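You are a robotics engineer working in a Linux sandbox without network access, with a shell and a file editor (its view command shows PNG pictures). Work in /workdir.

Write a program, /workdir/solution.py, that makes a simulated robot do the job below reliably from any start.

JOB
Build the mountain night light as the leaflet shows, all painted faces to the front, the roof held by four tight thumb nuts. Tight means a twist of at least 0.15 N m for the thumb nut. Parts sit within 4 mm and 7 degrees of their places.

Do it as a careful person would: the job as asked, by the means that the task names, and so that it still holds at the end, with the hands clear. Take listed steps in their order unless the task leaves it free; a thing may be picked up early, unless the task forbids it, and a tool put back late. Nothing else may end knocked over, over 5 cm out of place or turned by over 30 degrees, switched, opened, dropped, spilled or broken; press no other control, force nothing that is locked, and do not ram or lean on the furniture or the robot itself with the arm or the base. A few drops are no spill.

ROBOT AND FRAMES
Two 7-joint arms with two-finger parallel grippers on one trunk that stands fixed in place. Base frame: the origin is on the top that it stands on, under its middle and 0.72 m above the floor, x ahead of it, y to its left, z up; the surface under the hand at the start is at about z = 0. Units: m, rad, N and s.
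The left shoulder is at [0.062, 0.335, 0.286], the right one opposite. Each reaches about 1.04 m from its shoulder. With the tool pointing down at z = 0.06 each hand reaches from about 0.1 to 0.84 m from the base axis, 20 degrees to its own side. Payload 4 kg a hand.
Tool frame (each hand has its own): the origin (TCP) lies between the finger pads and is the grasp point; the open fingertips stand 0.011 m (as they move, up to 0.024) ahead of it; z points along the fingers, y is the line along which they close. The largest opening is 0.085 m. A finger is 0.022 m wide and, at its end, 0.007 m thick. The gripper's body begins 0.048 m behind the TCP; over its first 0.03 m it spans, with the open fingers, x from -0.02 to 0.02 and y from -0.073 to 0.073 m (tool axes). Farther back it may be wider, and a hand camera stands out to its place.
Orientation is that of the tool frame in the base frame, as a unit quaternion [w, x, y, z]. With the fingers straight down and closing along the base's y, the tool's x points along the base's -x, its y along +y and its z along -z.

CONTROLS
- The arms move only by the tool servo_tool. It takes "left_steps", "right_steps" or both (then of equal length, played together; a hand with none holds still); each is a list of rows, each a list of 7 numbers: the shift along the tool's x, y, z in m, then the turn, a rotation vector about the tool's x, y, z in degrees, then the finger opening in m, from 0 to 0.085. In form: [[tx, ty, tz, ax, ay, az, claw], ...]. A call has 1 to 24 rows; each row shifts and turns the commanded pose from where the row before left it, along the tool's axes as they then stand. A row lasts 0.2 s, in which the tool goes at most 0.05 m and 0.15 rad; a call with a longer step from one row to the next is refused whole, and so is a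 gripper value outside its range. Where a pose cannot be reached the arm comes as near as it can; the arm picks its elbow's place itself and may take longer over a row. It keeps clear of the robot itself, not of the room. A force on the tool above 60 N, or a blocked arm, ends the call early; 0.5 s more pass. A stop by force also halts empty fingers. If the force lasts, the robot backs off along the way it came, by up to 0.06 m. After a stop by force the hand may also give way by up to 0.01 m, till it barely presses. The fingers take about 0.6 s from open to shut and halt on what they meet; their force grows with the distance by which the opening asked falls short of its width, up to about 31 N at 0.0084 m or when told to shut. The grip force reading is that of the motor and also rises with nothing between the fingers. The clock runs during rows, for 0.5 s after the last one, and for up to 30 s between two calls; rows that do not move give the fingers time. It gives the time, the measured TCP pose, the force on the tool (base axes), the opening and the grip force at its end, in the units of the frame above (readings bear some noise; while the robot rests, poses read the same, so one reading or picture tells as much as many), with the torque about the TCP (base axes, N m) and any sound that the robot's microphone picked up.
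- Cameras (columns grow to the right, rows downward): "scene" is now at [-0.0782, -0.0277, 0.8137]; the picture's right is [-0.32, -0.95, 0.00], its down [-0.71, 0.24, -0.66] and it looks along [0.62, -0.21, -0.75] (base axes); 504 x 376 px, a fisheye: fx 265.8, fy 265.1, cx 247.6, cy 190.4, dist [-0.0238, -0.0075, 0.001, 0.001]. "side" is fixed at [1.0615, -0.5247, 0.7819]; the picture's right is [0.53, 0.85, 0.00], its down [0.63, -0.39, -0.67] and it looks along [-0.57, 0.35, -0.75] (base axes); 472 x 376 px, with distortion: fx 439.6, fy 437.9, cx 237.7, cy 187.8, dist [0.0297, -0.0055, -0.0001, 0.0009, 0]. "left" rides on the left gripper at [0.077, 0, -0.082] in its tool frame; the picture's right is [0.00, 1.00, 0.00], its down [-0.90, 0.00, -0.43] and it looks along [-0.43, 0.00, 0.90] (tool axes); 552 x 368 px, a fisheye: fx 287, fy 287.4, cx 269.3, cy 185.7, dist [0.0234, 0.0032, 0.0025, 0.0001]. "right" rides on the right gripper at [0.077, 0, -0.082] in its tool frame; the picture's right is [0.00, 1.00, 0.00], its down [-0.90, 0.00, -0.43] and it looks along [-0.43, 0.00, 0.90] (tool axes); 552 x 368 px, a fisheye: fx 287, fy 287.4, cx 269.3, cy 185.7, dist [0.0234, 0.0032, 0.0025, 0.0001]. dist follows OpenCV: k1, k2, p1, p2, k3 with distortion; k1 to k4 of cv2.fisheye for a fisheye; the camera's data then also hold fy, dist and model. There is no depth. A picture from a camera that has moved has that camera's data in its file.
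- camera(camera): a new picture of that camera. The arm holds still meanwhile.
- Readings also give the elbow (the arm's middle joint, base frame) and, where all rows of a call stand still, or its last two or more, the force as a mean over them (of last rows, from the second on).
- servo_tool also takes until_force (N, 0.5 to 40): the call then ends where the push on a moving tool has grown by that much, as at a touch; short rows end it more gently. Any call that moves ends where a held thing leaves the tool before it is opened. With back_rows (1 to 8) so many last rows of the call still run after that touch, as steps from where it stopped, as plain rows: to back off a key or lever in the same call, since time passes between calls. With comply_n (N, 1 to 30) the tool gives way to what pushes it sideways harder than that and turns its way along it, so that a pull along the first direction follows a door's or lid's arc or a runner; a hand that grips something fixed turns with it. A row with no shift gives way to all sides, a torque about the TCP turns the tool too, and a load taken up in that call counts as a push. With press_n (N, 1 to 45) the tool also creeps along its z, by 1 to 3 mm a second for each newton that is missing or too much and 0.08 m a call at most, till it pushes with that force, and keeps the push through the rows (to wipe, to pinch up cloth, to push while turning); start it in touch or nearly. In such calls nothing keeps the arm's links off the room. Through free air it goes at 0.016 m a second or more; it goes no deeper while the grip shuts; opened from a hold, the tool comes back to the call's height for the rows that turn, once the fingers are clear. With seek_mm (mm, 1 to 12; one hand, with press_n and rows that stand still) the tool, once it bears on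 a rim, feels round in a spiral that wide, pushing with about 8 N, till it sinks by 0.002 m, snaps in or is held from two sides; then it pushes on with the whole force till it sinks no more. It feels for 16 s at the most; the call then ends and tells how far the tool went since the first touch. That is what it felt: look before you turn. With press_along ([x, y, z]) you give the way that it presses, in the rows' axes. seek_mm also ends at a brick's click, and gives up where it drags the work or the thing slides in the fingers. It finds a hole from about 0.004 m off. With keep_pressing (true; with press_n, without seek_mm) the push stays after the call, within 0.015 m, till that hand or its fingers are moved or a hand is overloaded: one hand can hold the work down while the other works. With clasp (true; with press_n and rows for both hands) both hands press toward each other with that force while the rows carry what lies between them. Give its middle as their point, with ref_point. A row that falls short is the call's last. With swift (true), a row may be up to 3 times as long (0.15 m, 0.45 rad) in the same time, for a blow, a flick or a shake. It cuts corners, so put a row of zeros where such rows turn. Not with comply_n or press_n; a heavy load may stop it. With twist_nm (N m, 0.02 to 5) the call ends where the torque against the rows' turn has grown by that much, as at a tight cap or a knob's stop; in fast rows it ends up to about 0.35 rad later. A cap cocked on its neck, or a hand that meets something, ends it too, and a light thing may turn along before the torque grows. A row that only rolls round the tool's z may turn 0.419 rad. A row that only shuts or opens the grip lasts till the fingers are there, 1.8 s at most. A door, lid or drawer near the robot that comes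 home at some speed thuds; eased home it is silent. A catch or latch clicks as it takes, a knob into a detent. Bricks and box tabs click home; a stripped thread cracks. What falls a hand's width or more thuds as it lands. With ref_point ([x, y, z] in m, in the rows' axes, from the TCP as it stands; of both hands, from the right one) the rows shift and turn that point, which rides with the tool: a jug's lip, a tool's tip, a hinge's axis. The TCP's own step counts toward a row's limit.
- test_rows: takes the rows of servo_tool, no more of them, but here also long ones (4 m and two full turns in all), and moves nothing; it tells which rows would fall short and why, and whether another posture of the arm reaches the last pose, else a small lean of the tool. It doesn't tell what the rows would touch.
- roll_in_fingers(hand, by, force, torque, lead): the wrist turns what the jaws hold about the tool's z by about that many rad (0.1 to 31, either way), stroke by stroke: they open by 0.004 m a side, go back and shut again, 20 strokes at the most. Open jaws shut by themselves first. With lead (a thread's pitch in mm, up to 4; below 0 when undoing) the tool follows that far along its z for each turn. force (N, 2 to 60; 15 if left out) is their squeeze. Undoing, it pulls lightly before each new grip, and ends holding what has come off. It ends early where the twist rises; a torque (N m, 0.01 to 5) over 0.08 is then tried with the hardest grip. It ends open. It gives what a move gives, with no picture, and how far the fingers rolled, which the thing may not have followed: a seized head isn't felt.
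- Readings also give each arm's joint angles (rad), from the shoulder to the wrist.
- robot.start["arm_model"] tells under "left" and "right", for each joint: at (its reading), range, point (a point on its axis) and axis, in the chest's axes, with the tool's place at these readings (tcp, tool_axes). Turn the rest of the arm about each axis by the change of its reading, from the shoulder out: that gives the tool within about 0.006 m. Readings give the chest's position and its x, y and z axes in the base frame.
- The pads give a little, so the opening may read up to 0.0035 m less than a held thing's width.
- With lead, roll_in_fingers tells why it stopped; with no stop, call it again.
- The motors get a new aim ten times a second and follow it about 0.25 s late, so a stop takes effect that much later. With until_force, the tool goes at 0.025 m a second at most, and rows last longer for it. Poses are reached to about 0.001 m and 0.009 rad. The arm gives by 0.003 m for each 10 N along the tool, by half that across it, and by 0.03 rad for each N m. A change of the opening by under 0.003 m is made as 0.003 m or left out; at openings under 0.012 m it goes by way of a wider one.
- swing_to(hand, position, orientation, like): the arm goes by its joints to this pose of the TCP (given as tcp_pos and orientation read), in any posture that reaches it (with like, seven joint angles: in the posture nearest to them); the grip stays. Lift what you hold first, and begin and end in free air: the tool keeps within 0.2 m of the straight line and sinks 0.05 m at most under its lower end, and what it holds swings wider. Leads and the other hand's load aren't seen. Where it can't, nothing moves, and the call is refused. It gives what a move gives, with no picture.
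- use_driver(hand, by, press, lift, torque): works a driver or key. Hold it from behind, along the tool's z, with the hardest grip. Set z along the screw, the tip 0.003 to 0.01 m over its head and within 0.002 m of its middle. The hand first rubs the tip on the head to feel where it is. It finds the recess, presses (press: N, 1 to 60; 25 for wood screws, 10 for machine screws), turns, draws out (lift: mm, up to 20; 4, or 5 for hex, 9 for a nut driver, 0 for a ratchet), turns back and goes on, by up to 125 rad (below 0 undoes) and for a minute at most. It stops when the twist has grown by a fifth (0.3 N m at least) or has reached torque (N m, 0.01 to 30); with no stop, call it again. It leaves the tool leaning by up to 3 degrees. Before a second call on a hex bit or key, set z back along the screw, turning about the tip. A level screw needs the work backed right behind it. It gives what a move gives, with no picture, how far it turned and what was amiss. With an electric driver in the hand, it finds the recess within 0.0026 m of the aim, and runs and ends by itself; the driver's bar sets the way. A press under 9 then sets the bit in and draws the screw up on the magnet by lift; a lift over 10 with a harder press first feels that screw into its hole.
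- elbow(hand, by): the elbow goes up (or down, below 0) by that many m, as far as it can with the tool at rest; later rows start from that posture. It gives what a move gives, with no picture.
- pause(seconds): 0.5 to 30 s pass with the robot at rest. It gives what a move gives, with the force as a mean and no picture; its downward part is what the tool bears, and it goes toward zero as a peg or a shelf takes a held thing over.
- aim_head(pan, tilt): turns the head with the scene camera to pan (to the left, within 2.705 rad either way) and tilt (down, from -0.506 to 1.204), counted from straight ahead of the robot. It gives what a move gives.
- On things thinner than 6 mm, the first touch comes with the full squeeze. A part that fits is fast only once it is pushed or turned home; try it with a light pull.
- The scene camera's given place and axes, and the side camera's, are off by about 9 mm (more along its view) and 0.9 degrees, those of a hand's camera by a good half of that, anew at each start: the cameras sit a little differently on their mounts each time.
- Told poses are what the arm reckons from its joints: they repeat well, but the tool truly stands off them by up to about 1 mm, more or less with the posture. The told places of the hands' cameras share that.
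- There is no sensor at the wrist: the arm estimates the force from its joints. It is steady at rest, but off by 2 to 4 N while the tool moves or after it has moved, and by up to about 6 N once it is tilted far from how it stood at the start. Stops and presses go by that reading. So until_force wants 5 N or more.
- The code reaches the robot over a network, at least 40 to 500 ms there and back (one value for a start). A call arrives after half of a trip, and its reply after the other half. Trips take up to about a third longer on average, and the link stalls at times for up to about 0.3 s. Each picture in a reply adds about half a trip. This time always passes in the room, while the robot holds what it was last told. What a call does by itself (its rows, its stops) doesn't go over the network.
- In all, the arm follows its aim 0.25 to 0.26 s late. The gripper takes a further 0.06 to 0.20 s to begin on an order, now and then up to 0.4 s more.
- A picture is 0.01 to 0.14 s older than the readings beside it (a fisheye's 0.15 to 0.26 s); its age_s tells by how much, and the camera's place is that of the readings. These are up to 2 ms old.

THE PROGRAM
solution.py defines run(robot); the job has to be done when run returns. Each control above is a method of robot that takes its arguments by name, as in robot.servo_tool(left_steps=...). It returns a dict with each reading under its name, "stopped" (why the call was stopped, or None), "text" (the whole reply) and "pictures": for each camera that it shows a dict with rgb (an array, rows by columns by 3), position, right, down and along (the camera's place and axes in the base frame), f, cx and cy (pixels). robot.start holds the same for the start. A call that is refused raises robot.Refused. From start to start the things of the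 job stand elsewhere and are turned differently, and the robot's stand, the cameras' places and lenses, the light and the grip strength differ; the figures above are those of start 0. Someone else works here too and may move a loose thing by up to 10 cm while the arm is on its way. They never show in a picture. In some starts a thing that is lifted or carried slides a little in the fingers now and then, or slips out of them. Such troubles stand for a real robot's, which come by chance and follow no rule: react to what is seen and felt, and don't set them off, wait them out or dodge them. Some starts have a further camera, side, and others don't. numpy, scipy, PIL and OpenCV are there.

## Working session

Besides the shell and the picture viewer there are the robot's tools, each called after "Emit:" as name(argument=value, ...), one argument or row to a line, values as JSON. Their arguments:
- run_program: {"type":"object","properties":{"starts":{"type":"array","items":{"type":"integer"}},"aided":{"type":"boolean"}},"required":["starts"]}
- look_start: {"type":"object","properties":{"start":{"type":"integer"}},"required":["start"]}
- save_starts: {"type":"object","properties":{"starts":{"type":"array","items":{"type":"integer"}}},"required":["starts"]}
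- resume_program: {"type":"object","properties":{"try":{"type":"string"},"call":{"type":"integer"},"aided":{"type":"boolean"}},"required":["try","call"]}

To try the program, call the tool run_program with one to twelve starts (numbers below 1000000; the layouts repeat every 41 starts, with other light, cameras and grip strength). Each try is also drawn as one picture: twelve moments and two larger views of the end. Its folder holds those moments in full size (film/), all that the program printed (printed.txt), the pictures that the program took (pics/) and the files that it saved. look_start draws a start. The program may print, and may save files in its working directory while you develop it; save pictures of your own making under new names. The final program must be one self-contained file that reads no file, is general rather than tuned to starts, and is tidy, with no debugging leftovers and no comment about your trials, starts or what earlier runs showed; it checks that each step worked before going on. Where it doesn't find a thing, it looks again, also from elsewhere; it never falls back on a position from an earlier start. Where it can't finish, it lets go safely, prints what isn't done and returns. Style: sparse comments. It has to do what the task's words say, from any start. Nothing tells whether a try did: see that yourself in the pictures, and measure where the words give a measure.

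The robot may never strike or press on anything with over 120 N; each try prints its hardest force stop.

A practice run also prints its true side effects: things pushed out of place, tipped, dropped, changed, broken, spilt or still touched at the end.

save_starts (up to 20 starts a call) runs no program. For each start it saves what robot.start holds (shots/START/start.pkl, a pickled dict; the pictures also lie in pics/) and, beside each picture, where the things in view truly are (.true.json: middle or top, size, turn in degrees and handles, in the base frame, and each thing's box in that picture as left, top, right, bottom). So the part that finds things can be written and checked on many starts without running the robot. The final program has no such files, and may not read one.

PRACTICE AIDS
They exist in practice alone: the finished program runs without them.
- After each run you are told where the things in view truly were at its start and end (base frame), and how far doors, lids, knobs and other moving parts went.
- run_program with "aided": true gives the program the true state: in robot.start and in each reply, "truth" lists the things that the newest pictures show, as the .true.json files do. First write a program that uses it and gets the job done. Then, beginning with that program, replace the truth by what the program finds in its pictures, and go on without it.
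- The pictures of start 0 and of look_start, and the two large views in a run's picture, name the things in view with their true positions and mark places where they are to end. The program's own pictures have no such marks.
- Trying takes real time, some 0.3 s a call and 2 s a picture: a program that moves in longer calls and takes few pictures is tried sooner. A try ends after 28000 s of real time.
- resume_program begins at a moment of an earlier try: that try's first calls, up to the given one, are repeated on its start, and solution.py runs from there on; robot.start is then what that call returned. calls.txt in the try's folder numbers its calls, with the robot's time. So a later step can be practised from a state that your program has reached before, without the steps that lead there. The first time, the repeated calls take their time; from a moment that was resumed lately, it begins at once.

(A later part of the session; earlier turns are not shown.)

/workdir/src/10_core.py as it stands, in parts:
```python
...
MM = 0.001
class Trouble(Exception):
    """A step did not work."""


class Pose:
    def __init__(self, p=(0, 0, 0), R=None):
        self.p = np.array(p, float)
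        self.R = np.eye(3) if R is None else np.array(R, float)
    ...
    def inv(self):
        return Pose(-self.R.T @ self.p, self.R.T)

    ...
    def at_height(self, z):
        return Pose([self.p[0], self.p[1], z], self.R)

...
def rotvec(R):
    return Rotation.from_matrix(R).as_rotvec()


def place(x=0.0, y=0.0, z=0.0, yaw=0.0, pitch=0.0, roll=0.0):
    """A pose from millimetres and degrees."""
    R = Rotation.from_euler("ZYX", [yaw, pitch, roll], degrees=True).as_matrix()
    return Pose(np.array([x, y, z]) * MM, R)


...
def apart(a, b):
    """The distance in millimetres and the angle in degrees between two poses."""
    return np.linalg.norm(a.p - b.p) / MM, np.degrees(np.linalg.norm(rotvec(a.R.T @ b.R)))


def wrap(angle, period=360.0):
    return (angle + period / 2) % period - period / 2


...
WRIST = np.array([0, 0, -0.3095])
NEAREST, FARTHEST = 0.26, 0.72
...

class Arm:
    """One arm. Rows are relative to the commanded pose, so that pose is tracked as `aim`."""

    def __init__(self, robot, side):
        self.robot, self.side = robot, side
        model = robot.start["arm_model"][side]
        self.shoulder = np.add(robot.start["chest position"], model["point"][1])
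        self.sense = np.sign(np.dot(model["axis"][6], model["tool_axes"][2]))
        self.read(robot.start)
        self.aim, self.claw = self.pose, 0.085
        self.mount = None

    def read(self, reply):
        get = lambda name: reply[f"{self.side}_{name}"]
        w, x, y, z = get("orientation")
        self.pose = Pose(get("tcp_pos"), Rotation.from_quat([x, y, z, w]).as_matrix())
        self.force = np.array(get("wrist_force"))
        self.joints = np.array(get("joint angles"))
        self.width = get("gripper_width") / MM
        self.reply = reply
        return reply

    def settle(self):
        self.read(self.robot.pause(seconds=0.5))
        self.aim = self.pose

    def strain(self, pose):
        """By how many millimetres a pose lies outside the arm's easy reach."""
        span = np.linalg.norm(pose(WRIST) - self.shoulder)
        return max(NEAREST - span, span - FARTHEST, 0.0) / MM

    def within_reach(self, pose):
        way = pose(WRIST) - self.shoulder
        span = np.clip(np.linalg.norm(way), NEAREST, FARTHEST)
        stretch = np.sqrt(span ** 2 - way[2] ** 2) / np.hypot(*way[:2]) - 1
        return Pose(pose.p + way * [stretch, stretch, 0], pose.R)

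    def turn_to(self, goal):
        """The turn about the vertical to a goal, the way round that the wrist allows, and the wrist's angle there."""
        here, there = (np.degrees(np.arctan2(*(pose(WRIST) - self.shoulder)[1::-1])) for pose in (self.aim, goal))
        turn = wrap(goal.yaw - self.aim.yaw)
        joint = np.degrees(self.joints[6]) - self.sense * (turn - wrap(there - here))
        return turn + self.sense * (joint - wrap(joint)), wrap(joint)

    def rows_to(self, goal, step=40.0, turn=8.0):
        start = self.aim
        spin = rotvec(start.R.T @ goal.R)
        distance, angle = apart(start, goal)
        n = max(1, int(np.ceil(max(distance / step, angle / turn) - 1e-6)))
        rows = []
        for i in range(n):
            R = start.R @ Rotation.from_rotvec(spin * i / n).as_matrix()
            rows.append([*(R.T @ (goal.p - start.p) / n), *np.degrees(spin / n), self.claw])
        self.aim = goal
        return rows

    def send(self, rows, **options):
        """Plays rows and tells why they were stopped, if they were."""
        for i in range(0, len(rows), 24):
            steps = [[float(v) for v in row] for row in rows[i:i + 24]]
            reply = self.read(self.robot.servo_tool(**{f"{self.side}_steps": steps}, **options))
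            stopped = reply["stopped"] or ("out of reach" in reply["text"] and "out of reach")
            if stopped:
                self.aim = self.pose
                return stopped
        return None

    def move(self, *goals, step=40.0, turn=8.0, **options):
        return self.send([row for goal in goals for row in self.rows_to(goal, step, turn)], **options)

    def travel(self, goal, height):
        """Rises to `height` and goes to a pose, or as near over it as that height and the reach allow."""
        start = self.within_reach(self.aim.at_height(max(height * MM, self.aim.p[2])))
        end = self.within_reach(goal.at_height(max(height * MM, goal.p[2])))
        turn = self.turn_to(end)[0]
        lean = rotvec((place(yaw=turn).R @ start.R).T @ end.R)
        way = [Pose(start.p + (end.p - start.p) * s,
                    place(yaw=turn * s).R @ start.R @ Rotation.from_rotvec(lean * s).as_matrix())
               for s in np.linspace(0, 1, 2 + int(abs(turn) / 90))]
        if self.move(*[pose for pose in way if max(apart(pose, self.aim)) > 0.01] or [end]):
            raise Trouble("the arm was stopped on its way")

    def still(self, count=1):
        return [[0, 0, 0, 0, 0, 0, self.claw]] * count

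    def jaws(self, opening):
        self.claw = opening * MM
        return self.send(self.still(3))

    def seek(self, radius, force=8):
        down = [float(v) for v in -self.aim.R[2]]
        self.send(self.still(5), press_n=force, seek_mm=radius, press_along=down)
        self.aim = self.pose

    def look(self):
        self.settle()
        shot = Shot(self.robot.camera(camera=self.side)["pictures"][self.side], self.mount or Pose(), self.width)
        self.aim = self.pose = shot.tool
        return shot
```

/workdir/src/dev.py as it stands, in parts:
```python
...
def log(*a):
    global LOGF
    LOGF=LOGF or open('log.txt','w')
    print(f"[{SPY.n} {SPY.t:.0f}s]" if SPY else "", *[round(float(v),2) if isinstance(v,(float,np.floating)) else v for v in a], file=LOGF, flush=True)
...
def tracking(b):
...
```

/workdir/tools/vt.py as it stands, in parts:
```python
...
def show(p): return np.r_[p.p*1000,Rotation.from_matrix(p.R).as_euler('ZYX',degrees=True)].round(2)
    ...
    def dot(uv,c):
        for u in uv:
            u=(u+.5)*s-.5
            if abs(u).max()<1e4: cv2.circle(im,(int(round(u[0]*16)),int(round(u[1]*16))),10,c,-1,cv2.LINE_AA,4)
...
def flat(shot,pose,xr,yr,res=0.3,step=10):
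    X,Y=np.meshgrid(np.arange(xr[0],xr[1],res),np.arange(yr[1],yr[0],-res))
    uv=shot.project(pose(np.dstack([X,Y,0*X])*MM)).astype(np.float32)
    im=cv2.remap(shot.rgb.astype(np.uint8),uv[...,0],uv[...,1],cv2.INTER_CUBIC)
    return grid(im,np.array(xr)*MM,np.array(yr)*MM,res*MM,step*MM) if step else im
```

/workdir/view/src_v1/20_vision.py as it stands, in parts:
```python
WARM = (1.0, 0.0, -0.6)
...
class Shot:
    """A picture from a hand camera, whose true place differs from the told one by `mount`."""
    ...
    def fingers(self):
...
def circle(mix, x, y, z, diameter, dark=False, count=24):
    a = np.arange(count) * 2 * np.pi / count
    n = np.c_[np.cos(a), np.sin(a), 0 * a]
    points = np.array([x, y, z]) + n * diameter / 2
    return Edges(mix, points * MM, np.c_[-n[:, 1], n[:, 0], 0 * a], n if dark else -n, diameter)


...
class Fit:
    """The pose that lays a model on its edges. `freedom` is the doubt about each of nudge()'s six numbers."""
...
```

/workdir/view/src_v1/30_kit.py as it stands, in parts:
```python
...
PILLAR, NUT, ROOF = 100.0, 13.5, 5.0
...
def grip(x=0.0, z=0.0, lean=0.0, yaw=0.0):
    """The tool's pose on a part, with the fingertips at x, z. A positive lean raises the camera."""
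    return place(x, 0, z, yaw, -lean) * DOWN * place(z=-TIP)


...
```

View /workdir/view/a.png

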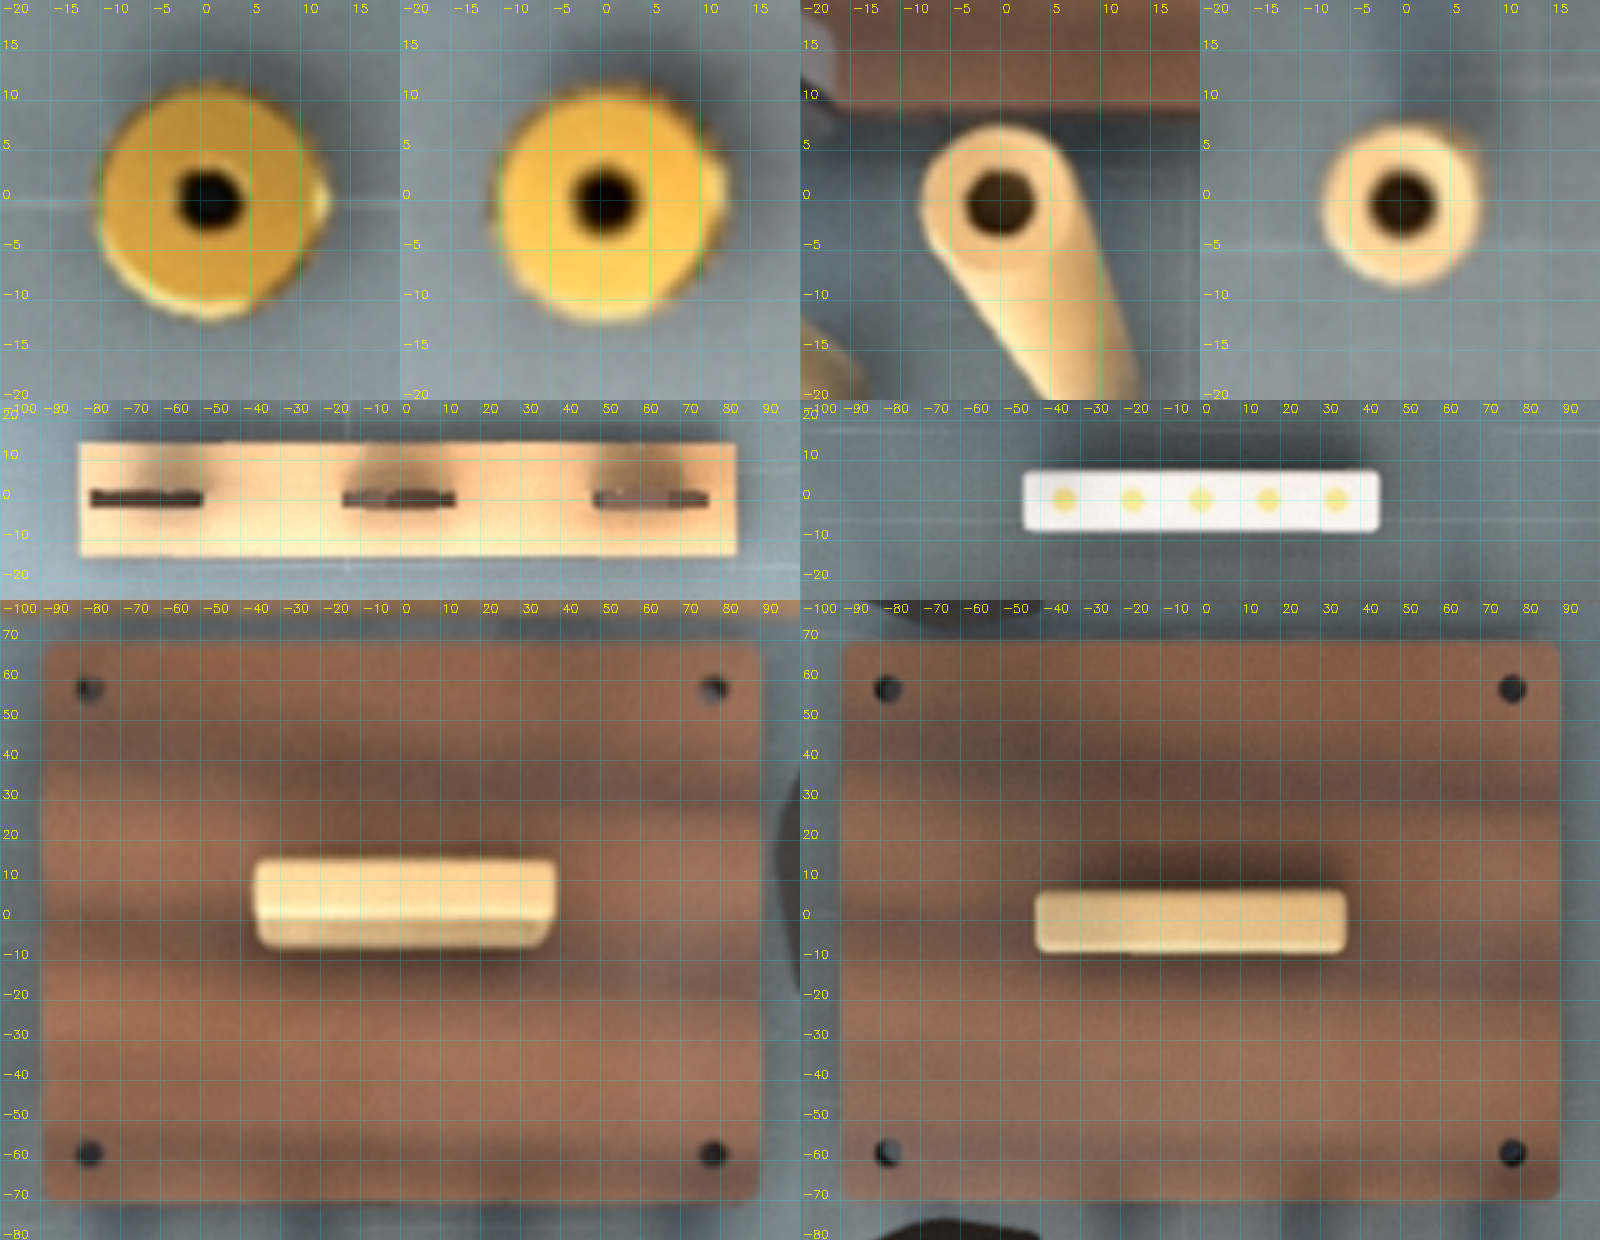

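```bash
cd /workdir && python3 - <<'EOF'
import pickle,numpy as np
from scipy.spatial.transform import Rotation as R
np.set_printoptions(suppress=True,precision=2,linewidth=200,sign=' ',floatmode='fixed')
recs=[pickle.load(open(f'runs/008_start{s}/tracking.pkl','rb')) for s in (10,3,19)]
for rows in zip(*recs):
    out=[]
    for tag,ap,aR,pp,pR,q,F in rows:
        out.append(str(np.r_[(pp-ap)*1000,np.degrees(R.from_matrix(pR@aR.T).as_rotvec())]))
    print(f'{tag:13s}',*out)
EOF
```

```text
arrive        [ 1.07 -0.13  1.50 -0.01  0.23 -0.13] [ 0.54  1.59  2.20  0.15 -0.07  0.16] [ 1.29  0.29  1.40 -0.00  0.11  0.13]
wait          [ 0.87 -0.23  1.60 -0.01  0.11  0.10] [ 0.44  1.39  2.40  0.15 -0.07  0.16] [ 1.29  0.59  1.40  0.11  0.23  0.24]
wait          [ 0.87 -0.23  1.50 -0.01  0.11  0.10] [ 0.44  1.39  2.40  0.15 -0.07  0.16] [ 1.29  0.59  1.30  0.11  0.23  0.24]
up            [ 0.17 -0.63  0.92 -0.12  0.22  0.10] [ 0.34  0.19  2.32  0.15 -0.07  0.16] [ 1.19  0.09  1.47  0.11  0.23  0.24]
down          [ 0.57 -0.43  0.92 -0.12  0.11  0.10] [ 0.24  0.49  2.52  0.15 -0.07  0.16] [ 1.19  0.09  2.17  0.11  0.23  0.13]
up            [ 1.07 -0.03  2.62  0.00  0.00  0.10] [-0.06  0.59  2.72  0.04 -0.11  0.16] [ 0.69  0.09  2.67  0.11  0.12  0.24]
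down          [ 0.97  0.27  1.32 -0.01  0.11  0.10] [-0.06  0.69  2.72  0.15 -0.07  0.16] [ 0.79  0.09  1.47  0.11  0.23  0.13]
up            [ 0.47 -0.23  1.62 -0.01  0.11  0.10] [ 0.24  0.59  3.02  0.04 -0.11  0.16] [ 1.39  0.59  2.07  0.11  0.12  0.24]
down          [ 0.67  0.27  1.52 -0.01  0.11  0.10] [-0.06  0.59  2.72  0.15 -0.07  0.16] [ 1.29 -0.41  2.07  0.11  0.23  0.13]
up            [ 0.67  0.07  1.72 -0.01  0.11  0.10] [ 0.94  0.39  2.62  0.04 -0.11  0.16] [ 0.69  0.49  2.57  0.11  0.12  0.24]
down          [ 0.57  0.57  1.02 -0.12  0.11  0.10] [ 0.14  0.99  2.82  0.15 -0.07  0.16] [ 1.09 -0.31  1.67  0.11  0.23  0.24]
wait          [ 0.57  0.57  1.32 -0.01  0.11  0.10] [ 0.14  0.89  3.02  0.15 -0.07  0.16] [ 0.99 -0.31  1.97  0.11  0.23  0.13]
creep         [ 0.87 -0.43  1.22 -0.12  0.11  0.10] [ 0.24  0.39  2.42  0.15 -0.07  0.16] [ 1.09 -0.11  1.87  0.11  0.23  0.24]
creep         [ 0.97 -0.03  1.92 -0.12  0.11  0.10] [ 0.24  0.39  2.82  0.15 -0.07  0.16] [ 0.89 -0.41  1.77  0.11  0.23  0.24]
creep         [ 1.07 -0.13  1.62 -0.12  0.11  0.10] [ 0.14  0.39  2.52  0.15 -0.07  0.16] [ 1.19 -0.31  1.27  0.11  0.23  0.24]
creep         [ 0.97 -0.03  1.22 -0.12  0.11  0.10] [ 0.44  0.29  2.52  0.15 -0.07  0.16] [ 1.19 -0.01  1.47  0.11  0.23  0.13]
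creep         [ 0.07 -0.13  1.12 -0.12  0.11  0.10] [ 0.14  0.59  2.22  0.15 -0.07  0.16] [ 0.99 -0.11  1.47  0.11  0.23  0.13]
creep         [ 0.17 -0.03  1.02 -0.12  0.11  0.10] [ 0.34  0.39  2.12  0.15 -0.07  0.16] [ 0.89 -0.11  2.17  0.11  0.23  0.24]
side          [-0.13  0.07  1.22 -0.01  0.11  0.10] [ 0.04  0.29  2.52  0.15 -0.07  0.16] [ 0.79 -0.11  1.17  0.11  0.23  0.24]
side          [ 0.47  0.47  1.02 -0.01  0.11  0.10] [ 0.74  0.19  2.52  0.15 -0.07  0.16] [ 0.39 -0.11  1.27  0.11  0.23  0.13]
side          [ 0.07  0.37  1.02 -0.01  0.11  0.10] [-0.16  0.09  2.72  0.15 -0.07  0.16] [ 1.09 -0.11  1.27  0.11  0.23  0.24]
side          [ 0.87  0.67  1.22 -0.01  0.11  0.10] [ 0.54  0.19  2.52  0.15 -0.07  0.16] [ 0.69 -0.11  1.37  0.11  0.23  0.13]
side          [ 0.27  0.57  1.12 -0.01  0.11  0.10] [ 0.14  0.19  2.62  0.15 -0.07  0.16] [ 0.89  0.19  1.17  0.11  0.23  0.24]
side          [ 0.67  0.57  1.12 -0.01  0.11  0.10] [ 0.44  0.19  2.62  0.15 -0.07  0.16] [ 1.39  0.09  1.37  0.11  0.23  0.13]
side          [-0.23  0.27  0.72 -0.12  0.22  0.10] [ 0.94  0.19  2.62  0.15 -0.07  0.16] [ 0.69  0.19  1.27  0.11  0.23  0.13]
side          [ 0.37  0.27  1.02 -0.01  0.11  0.10] [ 0.04 -0.11  2.62  0.15 -0.07  0.16] [ 1.09  0.19  1.37  0.11  0.23  0.13]
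side          [ 0.77  0.27  1.02 -0.01  0.11  0.10] [ 0.54 -0.11  2.62  0.15 -0.07  0.16] [ 1.49  0.19  1.37  0.11  0.23  0.13]
side          [ 0.17 -0.13  0.92 -0.01  0.11  0.10] [ 0.14  0.19  2.52  0.15 -0.07  0.16] [ 0.79  0.19  1.47  0.11  0.23  0.13]
side          [ 0.27 -0.43  1.02 -0.01  0.11  0.10] [ 0.14 -0.21  2.52  0.15 -0.07  0.16] [ 0.79 -0.21  1.37  0.11  0.23  0.13]
side          [ 0.27 -0.83  0.92 -0.01  0.11  0.10] [ 0.04  0.59  2.52  0.15 -0.07  0.16] [ 0.99  0.39  1.37  0.11  0.23  0.13]
side          [-0.03 -0.13  1.02 -0.12  0.11  0.10] [ 0.04  0.19  2.62  0.15 -0.07  0.16] [ 0.99 -0.01  1.27  0.11  0.23  0.13]
side          [-0.03 -0.53  1.02 -0.01  0.11  0.10] [ 0.14  0.79  2.32  0.15 -0.07  0.16] [ 0.99 -0.41  1.27  0.11  0.23  0.13]
side          [ 0.87 -0.03  0.92 -0.12  0.11  0.10] [ 0.14  0.29  2.42  0.15 -0.07  0.16] [ 0.89  0.49  2.27  0.11  0.23  0.24]
side          [ 0.87  0.07  1.22 -0.01  0.11  0.10] [ 0.14  0.69  2.42  0.15 -0.07  0.16] [ 0.99  0.69  2.27  0.11  0.23  0.13]
side          [ 0.77  0.47  1.12 -0.01  0.11  0.10] [ 0.14  1.09  2.42  0.15 -0.07  0.16] [ 0.69  0.19  1.97  0.11  0.23  0.13]
side          [ 0.77 -0.23  1.32 -0.01  0.11  0.10] [ 0.14  0.49  2.32  0.15 -0.07  0.16] [ 0.69  0.59  1.97  0.11  0.23  0.13]
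side          [ 0.77  0.27  1.32 -0.01  0.11  0.10] [ 0.14  0.99  2.42  0.15 -0.07  0.16] [ 0.89 -0.21  2.07  0.11  0.23  0.24]
side          [ 0.07 -0.53  1.02 -0.12  0.11  0.10] [-0.16  0.19  2.72  0.15 -0.07  0.16] [ 0.89  0.19  2.17  0.11  0.23  0.13]
updown        [ 0.67 -0.13  1.52 -0.01  0.11  0.10] [ 0.34  0.49  2.42  0.15 -0.07  0.16] [ 0.99  0.29  1.67  0.11  0.23  0.13]
updown        [ 0.67 -0.03  1.52 -0.01  0.11  0.10] [ 0.34  0.39  2.22  0.15 -0.07  0.16] [ 0.89  0.09  1.87  0.11  0.23  0.13]
updown        [ 0.47 -0.03  1.82 -0.01  0.11  0.10] [ 0.24  0.39  2.62  0.15 -0.07  0.16] [ 0.89  0.09  1.97  0.11  0.23  0.13]
updown shift  [ 0.57  0.17  1.82 -0.01  0.11  0.10] [ 0.34  0.39  2.82  0.15 -0.07  0.16] [ 0.89 -0.01  1.67  0.11  0.23  0.13]
updown shift  [ 0.87 -0.35  1.72 -0.01  0.11  0.10] [ 0.24  0.97  2.72  0.15 -0.07  0.16] [ 1.49  0.17  1.87  0.11  0.23  0.13]
updown shift  [ 0.17 -0.21  1.32 -0.12  0.11  0.10] [ 0.83  0.72  2.62  0.15 -0.07  0.16] [ 1.58  0.31  1.47  0.11  0.23  0.13]
updown shift  [ 0.87  0.06  1.22 -0.01  0.11  0.10] [ 0.64  0.08  2.82  0.15 -0.07  0.16] [ 1.19  0.38  1.97  0.11  0.23  0.13]
updown shift  [ 0.68  0.46  1.42 -0.12  0.11  0.10] [ 0.45  0.38  2.62  0.15 -0.07  0.16] [ 1.40  0.88  1.87  0.11  0.23  0.13]
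updown shift  [ 1.06  0.30  1.52 -0.01  0.11  0.10] [ 0.22  0.42  3.02  0.15 -0.07  0.16] [ 1.28  0.52  2.07  0.11  0.23  0.13]
yaw           [ 0.96  0.50  1.72 -0.00  0.11  0.30] [ 0.22  0.42  2.92  0.15 -0.07  0.36] [ 1.18  0.42  2.17  0.11  0.23  0.33]
yaw           [ 0.96  0.60  1.62 -0.00  0.11  0.04] [ 0.22  0.42  2.82  0.15 -0.07  0.09] [ 1.18  0.52  2.07  0.11  0.23  0.07]
yaw           [ 1.06  0.50  1.72 -0.00  0.11  0.24] [ 0.22  0.42  2.92  0.15 -0.07  0.29] [ 1.28  0.42  2.17  0.11  0.23  0.27]
yaw           [ 0.96  0.70  1.52 -0.00  0.11 -0.13] [ 0.22  0.42  2.92  0.11  0.04 -0.13] [ 1.28  0.42  2.17  0.11  0.23  0.47]
```

```bash
cd /workdir && python3 - <<'EOF'
import pickle,numpy as np,re,ast
np.set_printoptions(suppress=True,precision=3,linewidth=200,sign=' ',floatmode='fixed')
rec=pickle.load(open('runs/008_start10/tracking.pkl','rb'))
for r in rec[11:40]: print(f'{r[0]:8s}',r[5],((r[3]-rec[0][1])*1000).round(1),((r[1]-rec[0][1])*1000).round(1))
Q=[]
for l in open('runs/008_start10/trace.txt'):
    m=re.findall(r'\[((?:-?[\d.]+, ){6}-?[\d.]+)\]',l)
    if m and not l.startswith(' '): Q.append([float(v) for v in m[0].split(',')])
Q=np.array(Q)
for j in range(7):
    st=np.arange(0.00125,0.008,0.0000005); q=np.unique(Q[:,j])
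    sc=abs(np.exp(2j*np.pi*q[None]/st[:,None]).mean(1)); print(j,len(q),st[sc.argmax()],sc.max().round(2))
EOF
python3 - <<'EOF'
import cv2,numpy as np
d='/workdir/runs/008_start10/pics/'
ims=[cv2.resize(cv2.imread(d+f'{n}_right.png'),None,fx=1.3,fy=1.3,interpolation=cv2.INTER_CUBIC) for n in (224,234,244,251,255,259)]
cv2.imwrite('/workdir/view/a.png',np.vstack([np.hstack(ims[i:i+2]) for i in (0,2,4)]))
EOF
```

```text
wait     [ 0.030  0.600 -0.525  1.471  0.314  1.155 -0.515] [  0.600   0.600 -30.200] [  0.000   0.000 -31.500]
creep    [ 0.030  0.602 -0.524  1.475  0.316  1.150 -0.515] [  0.900  -0.400 -32.300] [  0.000   0.000 -33.500]
creep    [ 0.030  0.604 -0.524  1.477  0.318  1.147 -0.515] [  1.000  -0.000 -33.600] [  0.000   0.000 -35.500]
creep    [ 0.030  0.607 -0.522  1.480  0.318  1.141 -0.517] [  1.100  -0.100 -35.900] [  0.000   0.000 -37.500]
creep    [ 0.031  0.609 -0.520  1.484  0.319  1.136 -0.518] [  1.000  -0.000 -38.300] [  0.000   0.000 -39.500]
creep    [ 0.031  0.609 -0.520  1.491  0.321  1.129 -0.518] [  0.100  -0.100 -40.400] [  0.000   0.000 -41.500]
creep    [ 0.031  0.613 -0.518  1.494  0.321  1.124 -0.520] [  0.200  -0.000 -42.500] [  0.000   0.000 -43.500]
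side     [ 0.031  0.613 -0.518  1.494  0.321  1.124 -0.520] [  0.300   0.100 -42.300] [  0.400   0.000 -43.500]
side     [ 0.033  0.614 -0.518  1.489  0.321  1.126 -0.520] [  1.300   0.500 -42.500] [  0.800   0.000 -43.500]
side     [ 0.033  0.614 -0.518  1.489  0.321  1.126 -0.520] [  1.300   0.400 -42.500] [  1.200   0.000 -43.500]
side     [ 0.035  0.616 -0.517  1.485  0.323  1.127 -0.520] [  2.500   0.700 -42.300] [  1.600   0.000 -43.500]
side     [ 0.035  0.616 -0.517  1.485  0.323  1.127 -0.520] [  2.300   0.600 -42.400] [  2.000   0.000 -43.500]
side     [ 0.035  0.616 -0.517  1.485  0.323  1.127 -0.520] [  2.300   0.600 -42.400] [  1.600   0.000 -43.500]
side     [ 0.033  0.614 -0.518  1.491  0.321  1.126 -0.520] [  1.000   0.300 -42.800] [  1.200   0.000 -43.500]
side     [ 0.033  0.614 -0.518  1.489  0.321  1.126 -0.520] [  1.200   0.300 -42.500] [  0.800   0.000 -43.500]
side     [ 0.033  0.614 -0.518  1.489  0.321  1.126 -0.520] [  1.200   0.300 -42.500] [  0.400   0.000 -43.500]
side     [ 0.033  0.613 -0.518  1.494  0.321  1.122 -0.520] [  0.200  -0.100 -42.600] [  0.000   0.000 -43.500]
side     [ 0.033  0.613 -0.518  1.494  0.321  1.124 -0.520] [  0.300  -0.000 -42.500] [  0.000   0.400 -43.500]
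side     [ 0.033  0.613 -0.518  1.494  0.321  1.124 -0.520] [  0.300  -0.000 -42.600] [  0.000   0.800 -43.500]
side     [ 0.035  0.613 -0.518  1.492  0.321  1.124 -0.522] [ -0.000   1.100 -42.500] [  0.000   1.200 -43.500]
side     [ 0.035  0.613 -0.518  1.492  0.321  1.124 -0.522] [ -0.000   1.100 -42.500] [  0.000   1.600 -43.500]
side     [ 0.037  0.614 -0.517  1.489  0.321  1.126 -0.522] [  0.900   2.000 -42.600] [  0.000   2.000 -43.500]
side     [ 0.037  0.614 -0.517  1.491  0.321  1.124 -0.522] [  0.900   1.700 -42.300] [  0.000   1.600 -43.500]
side     [ 0.037  0.614 -0.517  1.491  0.321  1.124 -0.522] [  0.800   1.700 -42.400] [  0.000   1.200 -43.500]
side     [ 0.035  0.614 -0.517  1.491  0.321  1.124 -0.520] [  0.800   0.600 -42.200] [  0.000   0.800 -43.500]
side     [ 0.035  0.614 -0.517  1.491  0.321  1.124 -0.520] [  0.800   0.700 -42.200] [  0.000   0.400 -43.500]
side     [ 0.031  0.611 -0.517  1.494  0.321  1.122 -0.518] [  0.100  -0.500 -42.500] [  0.000   0.000 -43.500]
updown   [ 0.031  0.599 -0.520  1.471  0.311  1.155 -0.511] [  0.700  -0.100 -30.000] [  0.000   0.000 -31.500]
updown   [ 0.033  0.599 -0.518  1.471  0.311  1.155 -0.510] [  0.700  -0.000 -30.000] [  0.000   0.000 -31.500]
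0 143 0.002341000000000145 0.51
1 164 0.0023415000000001447 0.51
2 140 0.0023415000000001447 0.53
3 167 0.0023415000000001447 0.54
4 134 0.002342000000000145 0.52
5 150 0.002342500000000145 0.56
6 146 0.0023415000000001447 0.53
```

View /workdir/view/a.png

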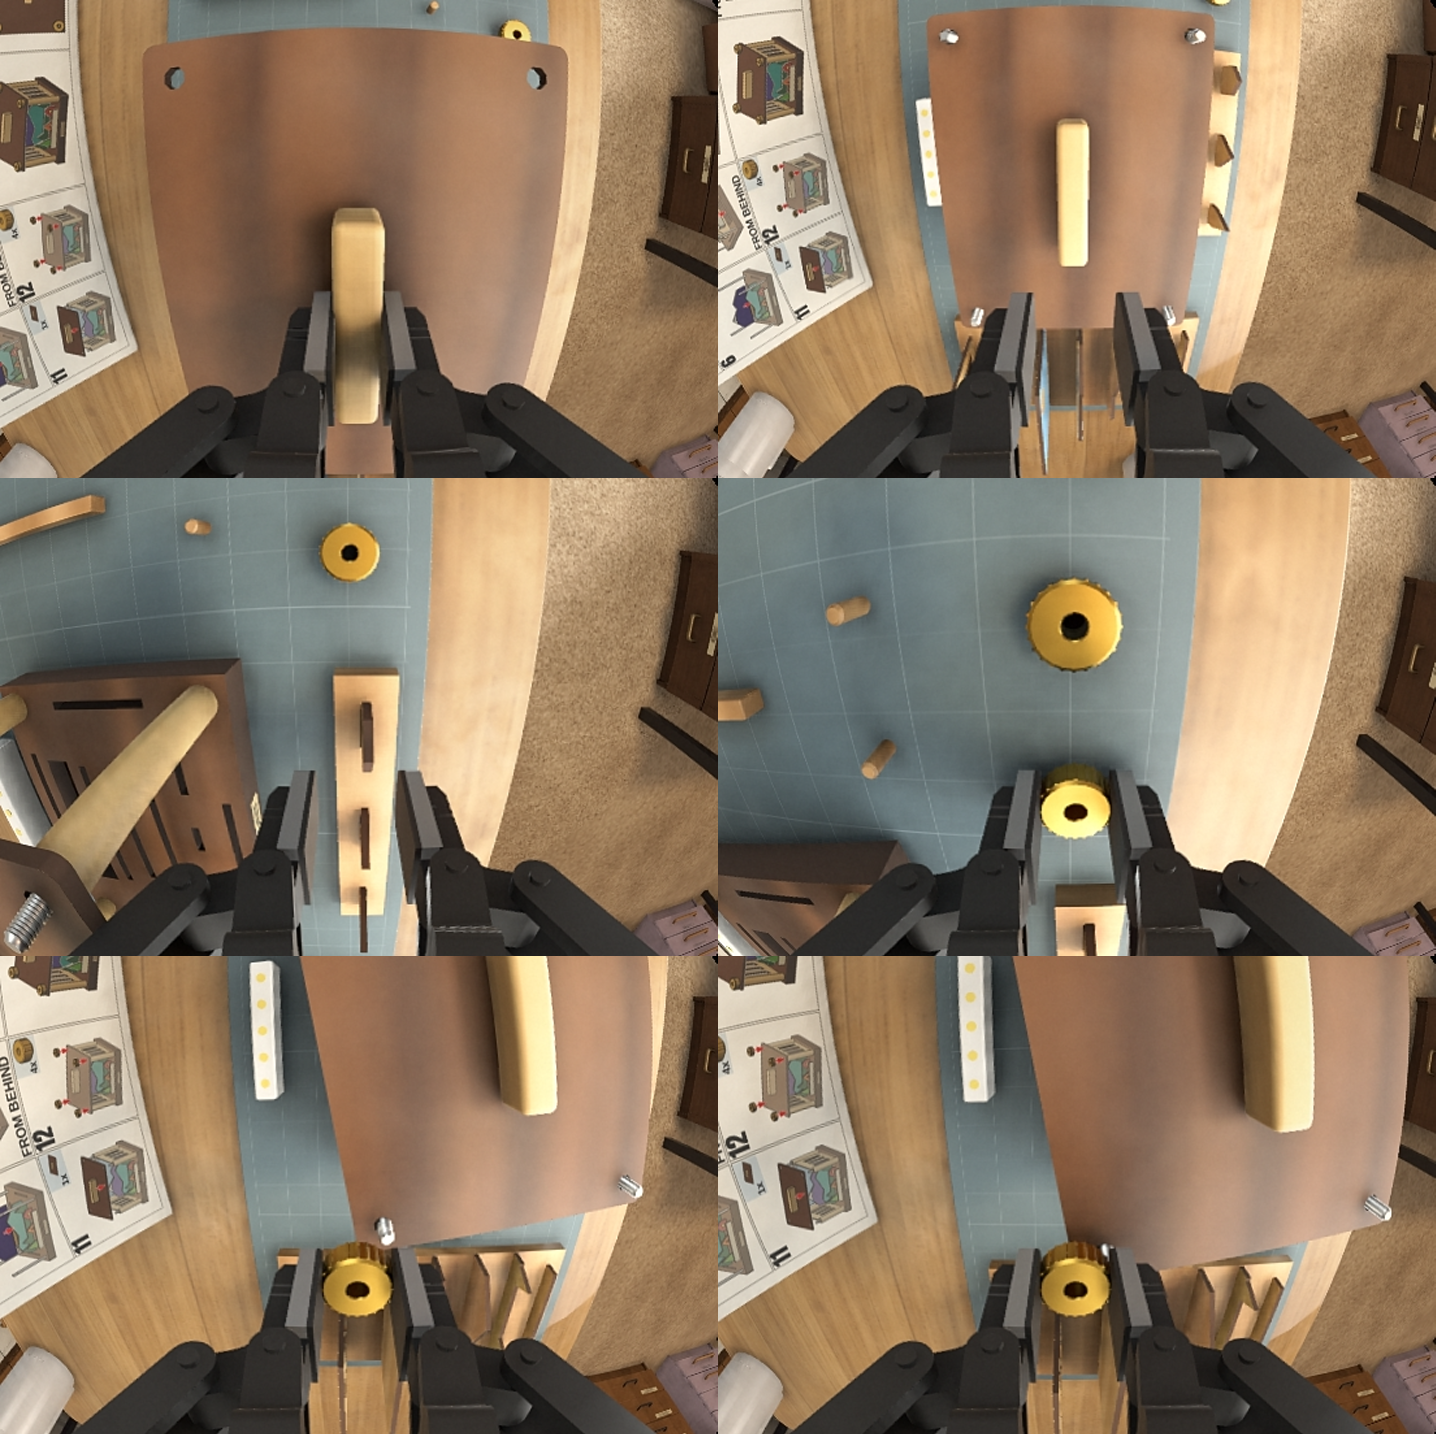

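```bash
cd /workdir
grep "refit base" runs/007_start7/printed.txt | tail -22 | cut -c1-150; head -12 runs/008_start10/calls.txt; grep -n "roll_in" runs/008_start10/calls.txt | head -2; sed -n 196,200p runs/008_start10/calls.txt; cat runs/008_start10/pics/234_right.json | head -c 600
```

```text
[161 269s]   refit base [ 0.01  0.1  -0.2   0.01  0.    0.  ] 0.97 508 [0.05 0.03 0.19 0.   0.   0.03]
[164 273s]   refit base [-0.01 -0.1   0.48 -0.02  0.    0.  ] 0.9 356 [0.03 0.04 0.11 0.   0.   0.03]
[172 286s]   refit base [ 0.1  -0.12 -0.18  0.03  0.    0.  ] 0.93 386 [0.03 0.03 0.11 0.   0.   0.03]
[184 305s]   refit base [ 0.1   0.11 -0.16 -0.01  0.    0.  ] 0.98 378 [0.05 0.03 0.19 0.   0.   0.04]
[187 309s]   refit base [-0.12 -0.15  0.24  0.02  0.    0.  ] 0.89 336 [0.04 0.02 0.1  0.   0.   0.03]
[196 338s]   refit base [ 0.04 -0.08  0.1  -0.03  0.    0.  ] 0.88 353 [0.03 0.02 0.1  0.   0.   0.03]
[208 356s]   refit base [-0.01  0.28 -0.83 -0.08  0.    0.  ] 0.97 313 [0.05 0.06 0.28 0.   0.   0.04]
[211 361s]   refit base [-0.39 -0.24  0.71  0.1   0.    0.  ] 0.8 171 [0.03 0.1  0.18 0.   0.   0.04]
[223 377s]   refit base [ 0.17  0.08  0.02 -0.02  0.    0.  ] 0.94 176 [0.03 0.05 0.16 0.   0.   0.04]
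[227 382s]   refit base [ 0.18  0.13 -0.45 -0.04  0.    0.  ] 0.97 278 [0.04 0.03 0.14 0.   0.   0.04]
[238 399s]   refit base [0.12 0.13 0.72 0.08 0.   0.  ] 0.97 180 [0.05 0.1  0.24 0.   0.   0.06]
[241 403s]   refit base [-0.21 -0.49 -0.4   0.04  0.    0.  ] 0.97 170 [0.04 0.07 0.23 0.   0.   0.04]
[249 415s]   refit base [ 0.08  0.37  0.42 -0.01  0.    0.  ] 0.89 176 [0.04 0.07 0.22 0.   0.   0.04]
[261 436s]   refit base [-0.04 -0.82 -0.01 -0.02  0.    0.  ] 0.92 146 [0.11 0.11 0.31 0.   0.   0.06]
[264 439s]   refit base [ 0.33  0.21 -0.15  0.02  0.    0.  ] 0.97 128 [0.09 0.09 0.21 0.   0.   0.05]
[272 452s]   refit base [-0.03  0.18 -0.14 -0.02  0.    0.  ] 0.86 133 [0.09 0.1  0.22 0.   0.   0.05]
[284 471s]   refit base [-0.04  0.45  0.05 -0.06  0.    0.  ] 0.91 97 [0.13 0.13 0.42 0.   0.   0.07]
[287 475s]   refit base [-0.14 -0.44  0.26  0.04  0.    0.  ] 0.88 102 [0.1  0.11 0.31 0.   0.   0.05]
[295 487s]   refit base [-0.05 -0.14 -0.22 -0.08  0.    0.  ] 0.83 104 [0.1  0.11 0.33 0.   0.   0.05]
[307 508s]   refit base [ 0.4   0.27  0.   -0.05  0.    0.  ] 0.92 62 [0.47 0.11 0.44 0.   0.   0.09]
[326 537s]   refit base [ 0.01  0.6  -0.06  0.28  0.    0.  ] 0.89 81 [0.19 0.14 0.44 0.   0.   0.08]
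[345 567s]   refit base [ 0.04  0.02 -0.   -0.18  0.    0.  ] 0.91 54 [0.34 0.18 0.5  0.   0.   0.1 ]
1 5.5 s servo_tool
2 10.6 s servo_tool
3 16.2 s servo_tool
4 17.5 s pause
5 17.7 s camera
6 20.5 s servo_tool
7 21.8 s pause
8 22.0 s camera
9 25.6 s servo_tool
10 26.6 s servo_tool
11 27.8 s pause
12 28.0 s camera
223:223 356.3 s roll_in_fingers
251:251 430.6 s roll_in_fingers
196 298.2 s servo_tool
197 299.4 s pause
198 299.7 s camera
199 302.1 s servo_tool
200 303.3 s pause
{"position": [0.5845, -0.1551, 0.3271], "right": [0.0869, -0.9963, 0.0015], "down": [-0.9014, -0.078, 0.4261], "along": [-0.4244, -0.0384, -0.9047], "f": 287.0, "cx": 269.3, "cy": 185.7, "fy": 287.4, "dist": [0.0234, 0.0032, 0.0025, 0.0001], "model": "fisheye", "age_s": 0.204}
```

```bash
cd /workdir && python3 - <<'EOF'
p='src/10_core.py'; s=open(p).read()
old=s[s.index('class Arm:'):]
new='''class Arm:
    """One arm. Rows are relative to the commanded pose, so that pose is tracked as `aim`."""

    def __init__(self, robot, side):
        self.robot, self.side = robot, side
        model = robot.start["arm_model"][side]
        self.shoulder = np.add(robot.start["chest position"], model["point"][1])
        self.sense = np.sign(np.dot(model["axis"][6], model["tool_axes"][2]))
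        self.read(robot.start)
        self.aim, self.claw = self.pose, 0.085
        self.mount = None
        self.holding = None

    def read(self, reply):
        get = lambda name: reply[f"{self.side}_{name}"]
        w, x, y, z = get("orientation")
        self.pose = Pose(get("tcp_pos"), Rotation.from_quat([x, y, z, w]).as_matrix())
        self.force = np.array(get("wrist_force"))
        self.joints = np.array(get("joint angles"))
        self.width = get("gripper_width") / MM
        self.reply = reply
        return reply

    def heed(self, shift=0.5, turn=0.2):
        """Draws the aim toward the measured pose, which scatters round the commanded one."""
        off = Rotation.from_rotvec(turn * rotvec(self.aim.R.T @ self.pose.R))
        self.aim = Pose(self.aim.p + shift * (self.pose.p - self.aim.p), self.aim.R @ off.as_matrix())

    def strain(self, pose):
        """By how many millimetres a pose lies outside the arm's easy reach."""
        span = np.linalg.norm(pose(WRIST) - self.shoulder)
        return max(NEAREST - span, span - FARTHEST, 0.0) / MM

    def within_reach(self, pose):
        way = pose(WRIST) - self.shoulder
        span = np.clip(np.linalg.norm(way), NEAREST, FARTHEST)
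        stretch = np.sqrt(span ** 2 - way[2] ** 2) / np.hypot(*way[:2]) - 1
        return Pose(pose.p + way * [stretch, stretch, 0], pose.R)

    def turn_to(self, goal):
        """The turn about the vertical to a goal, the way round that the wrist allows, and the wrist's angle there."""
        here, there = (np.degrees(np.arctan2(*(pose(WRIST) - self.shoulder)[1::-1])) for pose in (self.aim, goal))
        turn = wrap(goal.yaw - self.aim.yaw)
        joint = np.degrees(self.joints[6]) - self.sense * (turn - wrap(there - here))
        return turn + self.sense * (joint - wrap(joint)), wrap(joint)

    def rows_to(self, goal, step=40.0, turn=8.0):
        start = self.aim
        spin = rotvec(start.R.T @ goal.R)
        distance, angle = apart(start, goal)
        n = max(1, int(np.ceil(max(distance / step, angle / turn) - 1e-6)))
        rows = []
        for i in range(n):
            R = start.R @ Rotation.from_rotvec(spin * i / n).as_matrix()
            rows.append([*(R.T @ (goal.p - start.p) / n), *np.degrees(spin / n), self.claw])
        self.aim = goal
        return rows

    def send(self, rows, **options):
        """Plays rows and tells whether the touch or twist that was asked for ended them."""
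        stopped = ""
        for i in range(0, len(rows), 24):
            steps = [[float(v) for v in row] for row in rows[i:i + 24]]
            reply = self.read(self.robot.servo_tool(**{f"{self.side}_steps": steps}, **options))
            stopped = reply["stopped"] or ("a pose is out of reach" if "out of reach" in reply["text"] else "")
            if stopped:
                self.heed(1.0, 0.0 if "as was asked" in stopped else 1.0)
                break
        if self.holding and self.width < self.holding - 2.5:
            self.holding = None
            raise Dropped("it slipped out of the fingers")
        if stopped and "asked" not in stopped:
            raise Trouble(stopped)
        return bool(stopped)

    def move(self, *goals, step=40.0, turn=8.0):
        self.send([row for goal in goals for row in self.rows_to(goal, step, turn)])
        self.heed()

    def feel(self, goal, force, step=1.0):
        """Goes toward a pose and tells whether the tool met something."""
        return self.send(self.rows_to(goal, step), until_force=force)

    def travel(self, goal, height):
        """Rises to `height` millimetres, crosses over to a pose and comes down to it."""
        start = self.within_reach(self.aim.at_height(max(height * MM, self.aim.p[2])))
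        end = self.within_reach(goal.at_height(max(height * MM, goal.p[2])))
        turn = self.turn_to(end)[0]
        lean = rotvec((place(yaw=turn).R @ start.R).T @ end.R)
        way = [Pose(start.p + (end.p - start.p) * s,
                    place(yaw=turn * s).R @ start.R @ Rotation.from_rotvec(lean * s).as_matrix())
               for s in np.linspace(0, 1, 2 + int(abs(turn) / 90))]
        way = [self.aim, *way, goal]
        self.move(*[b for a, b in zip(way, way[1:]) if max(apart(a, b)) > 0.01] or [goal])

    def jaws(self, opening):
        self.holding = None
        self.claw = opening * MM
        self.send([[0, 0, 0, 0, 0, 0, self.claw]] * 3)

    def look(self):
        self.read(self.robot.pause(seconds=0.5))
        shot = Shot(self.robot.camera(camera=self.side)["pictures"][self.side], self.mount or Pose(), self.width)
        self.pose = shot.tool
        self.heed(0.5, 0.3)
        return shot
'''
s=s.replace(old,new)
s=s.replace('''    """A step did not work."""
''','''    """A step did not work."""


class Dropped(Trouble):
    """A part has left the fingers."""
''')
open(p,'w').write(s)
EOF
cat > /tmp/t.py <<'EOF'
exec(open('tools/vt.py').read())
import json
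def shot_of(run,n,side,mount,opening):
    j=json.load(open(f'runs/{run}/pics/{n:03d}_{side}.json')); j['rgb']=cv2.imread(f'runs/{run}/pics/{n:03d}_{side}.png')[...,::-1]
    return Shot(j,mount,opening)
def mount_of(run,side):
    d,arms,n=pickle.load(open(sorted(glob.glob(f'runs/{run}/state_nut_1.pkl')+glob.glob(f'runs/{run}/state_pine.pkl'))[0],'rb'))
    for a in arms.values():
        if a['side']==side: return Pose(a['mount']['d']['p'],a['mount']['d']['R'])
EOF
cp /tmp/t.py tools/runs.py; cat > /tmp/a.py <<'EOF'
exec(open('tools/runs.py').read())
m=mount_of('008_start10','right'); ims=[]
for n in (251,255):
    s=shot_of('008_start10',n,'right',m,22.7)
    hold=grip(0.27,2.5-NUT+0.83); P=s.tool*hold.inv()
    s.blockers=[]
    ims.append(flat(s,P,(-20,20),(-20,20),0.08,5))
    for D in (22,22.6,23.2):
        model=[circle(WARM,0,0,0,6.5,dark=True,count=16),circle(WARM,0,0,0,D,count=48)]
        f=Fit([s],model,P,(2,2,2,0,0,0)); print(n,D,show(P.inv()*f.pose),f.good,f.expected,f.spread)
s=shot_of('008_start10',251,'right',m,22.7); P=place(672.1,-268.8,21.5,5)*place(55.5,0.5)
ims.append(flat(s,P,(-20,20),(-20,20),0.08,5))
s=shot_of('008_start10',237,'right',m,26); ims.append(flat(s,P,(-20,20),(-20,20),0.08,5))
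cv2.imwrite('view/a.png',np.hstack(ims)[...,::-1])
EOF
python3 /tmp/a.py
```

```text
251 22 [-1.32 -0.18 -0.73  0.    0.    0.  ] [15 42] [16 48] [0.46 0.04 0.57 0.   0.   0.  ]
251 22.6 [-3.05 -0.23 -2.8   0.    0.    0.  ] [10 43] [16 48] [0.47 0.04 0.58 0.   0.   0.  ]
251 23.2 [-4.79 -0.29 -4.87  0.    0.    0.  ] [ 7 43] [16 48] [0.48 0.04 0.59 0.   0.   0.  ]
255 22 [-1.81 -0.18 -1.36  0.    0.    0.  ] [12 43] [16 48] [0.47 0.04 0.58 0.   0.   0.  ]
255 22.6 [-3.55 -0.23 -3.44  0.    0.    0.  ] [ 7 43] [16 48] [0.48 0.04 0.59 0.   0.   0.  ]
255 23.2 [-5.24 -0.27 -5.5   0.    0.    0.  ] [ 5 43] [16 48] [0.49 0.05 0.6  0.   0.   0.  ]
```

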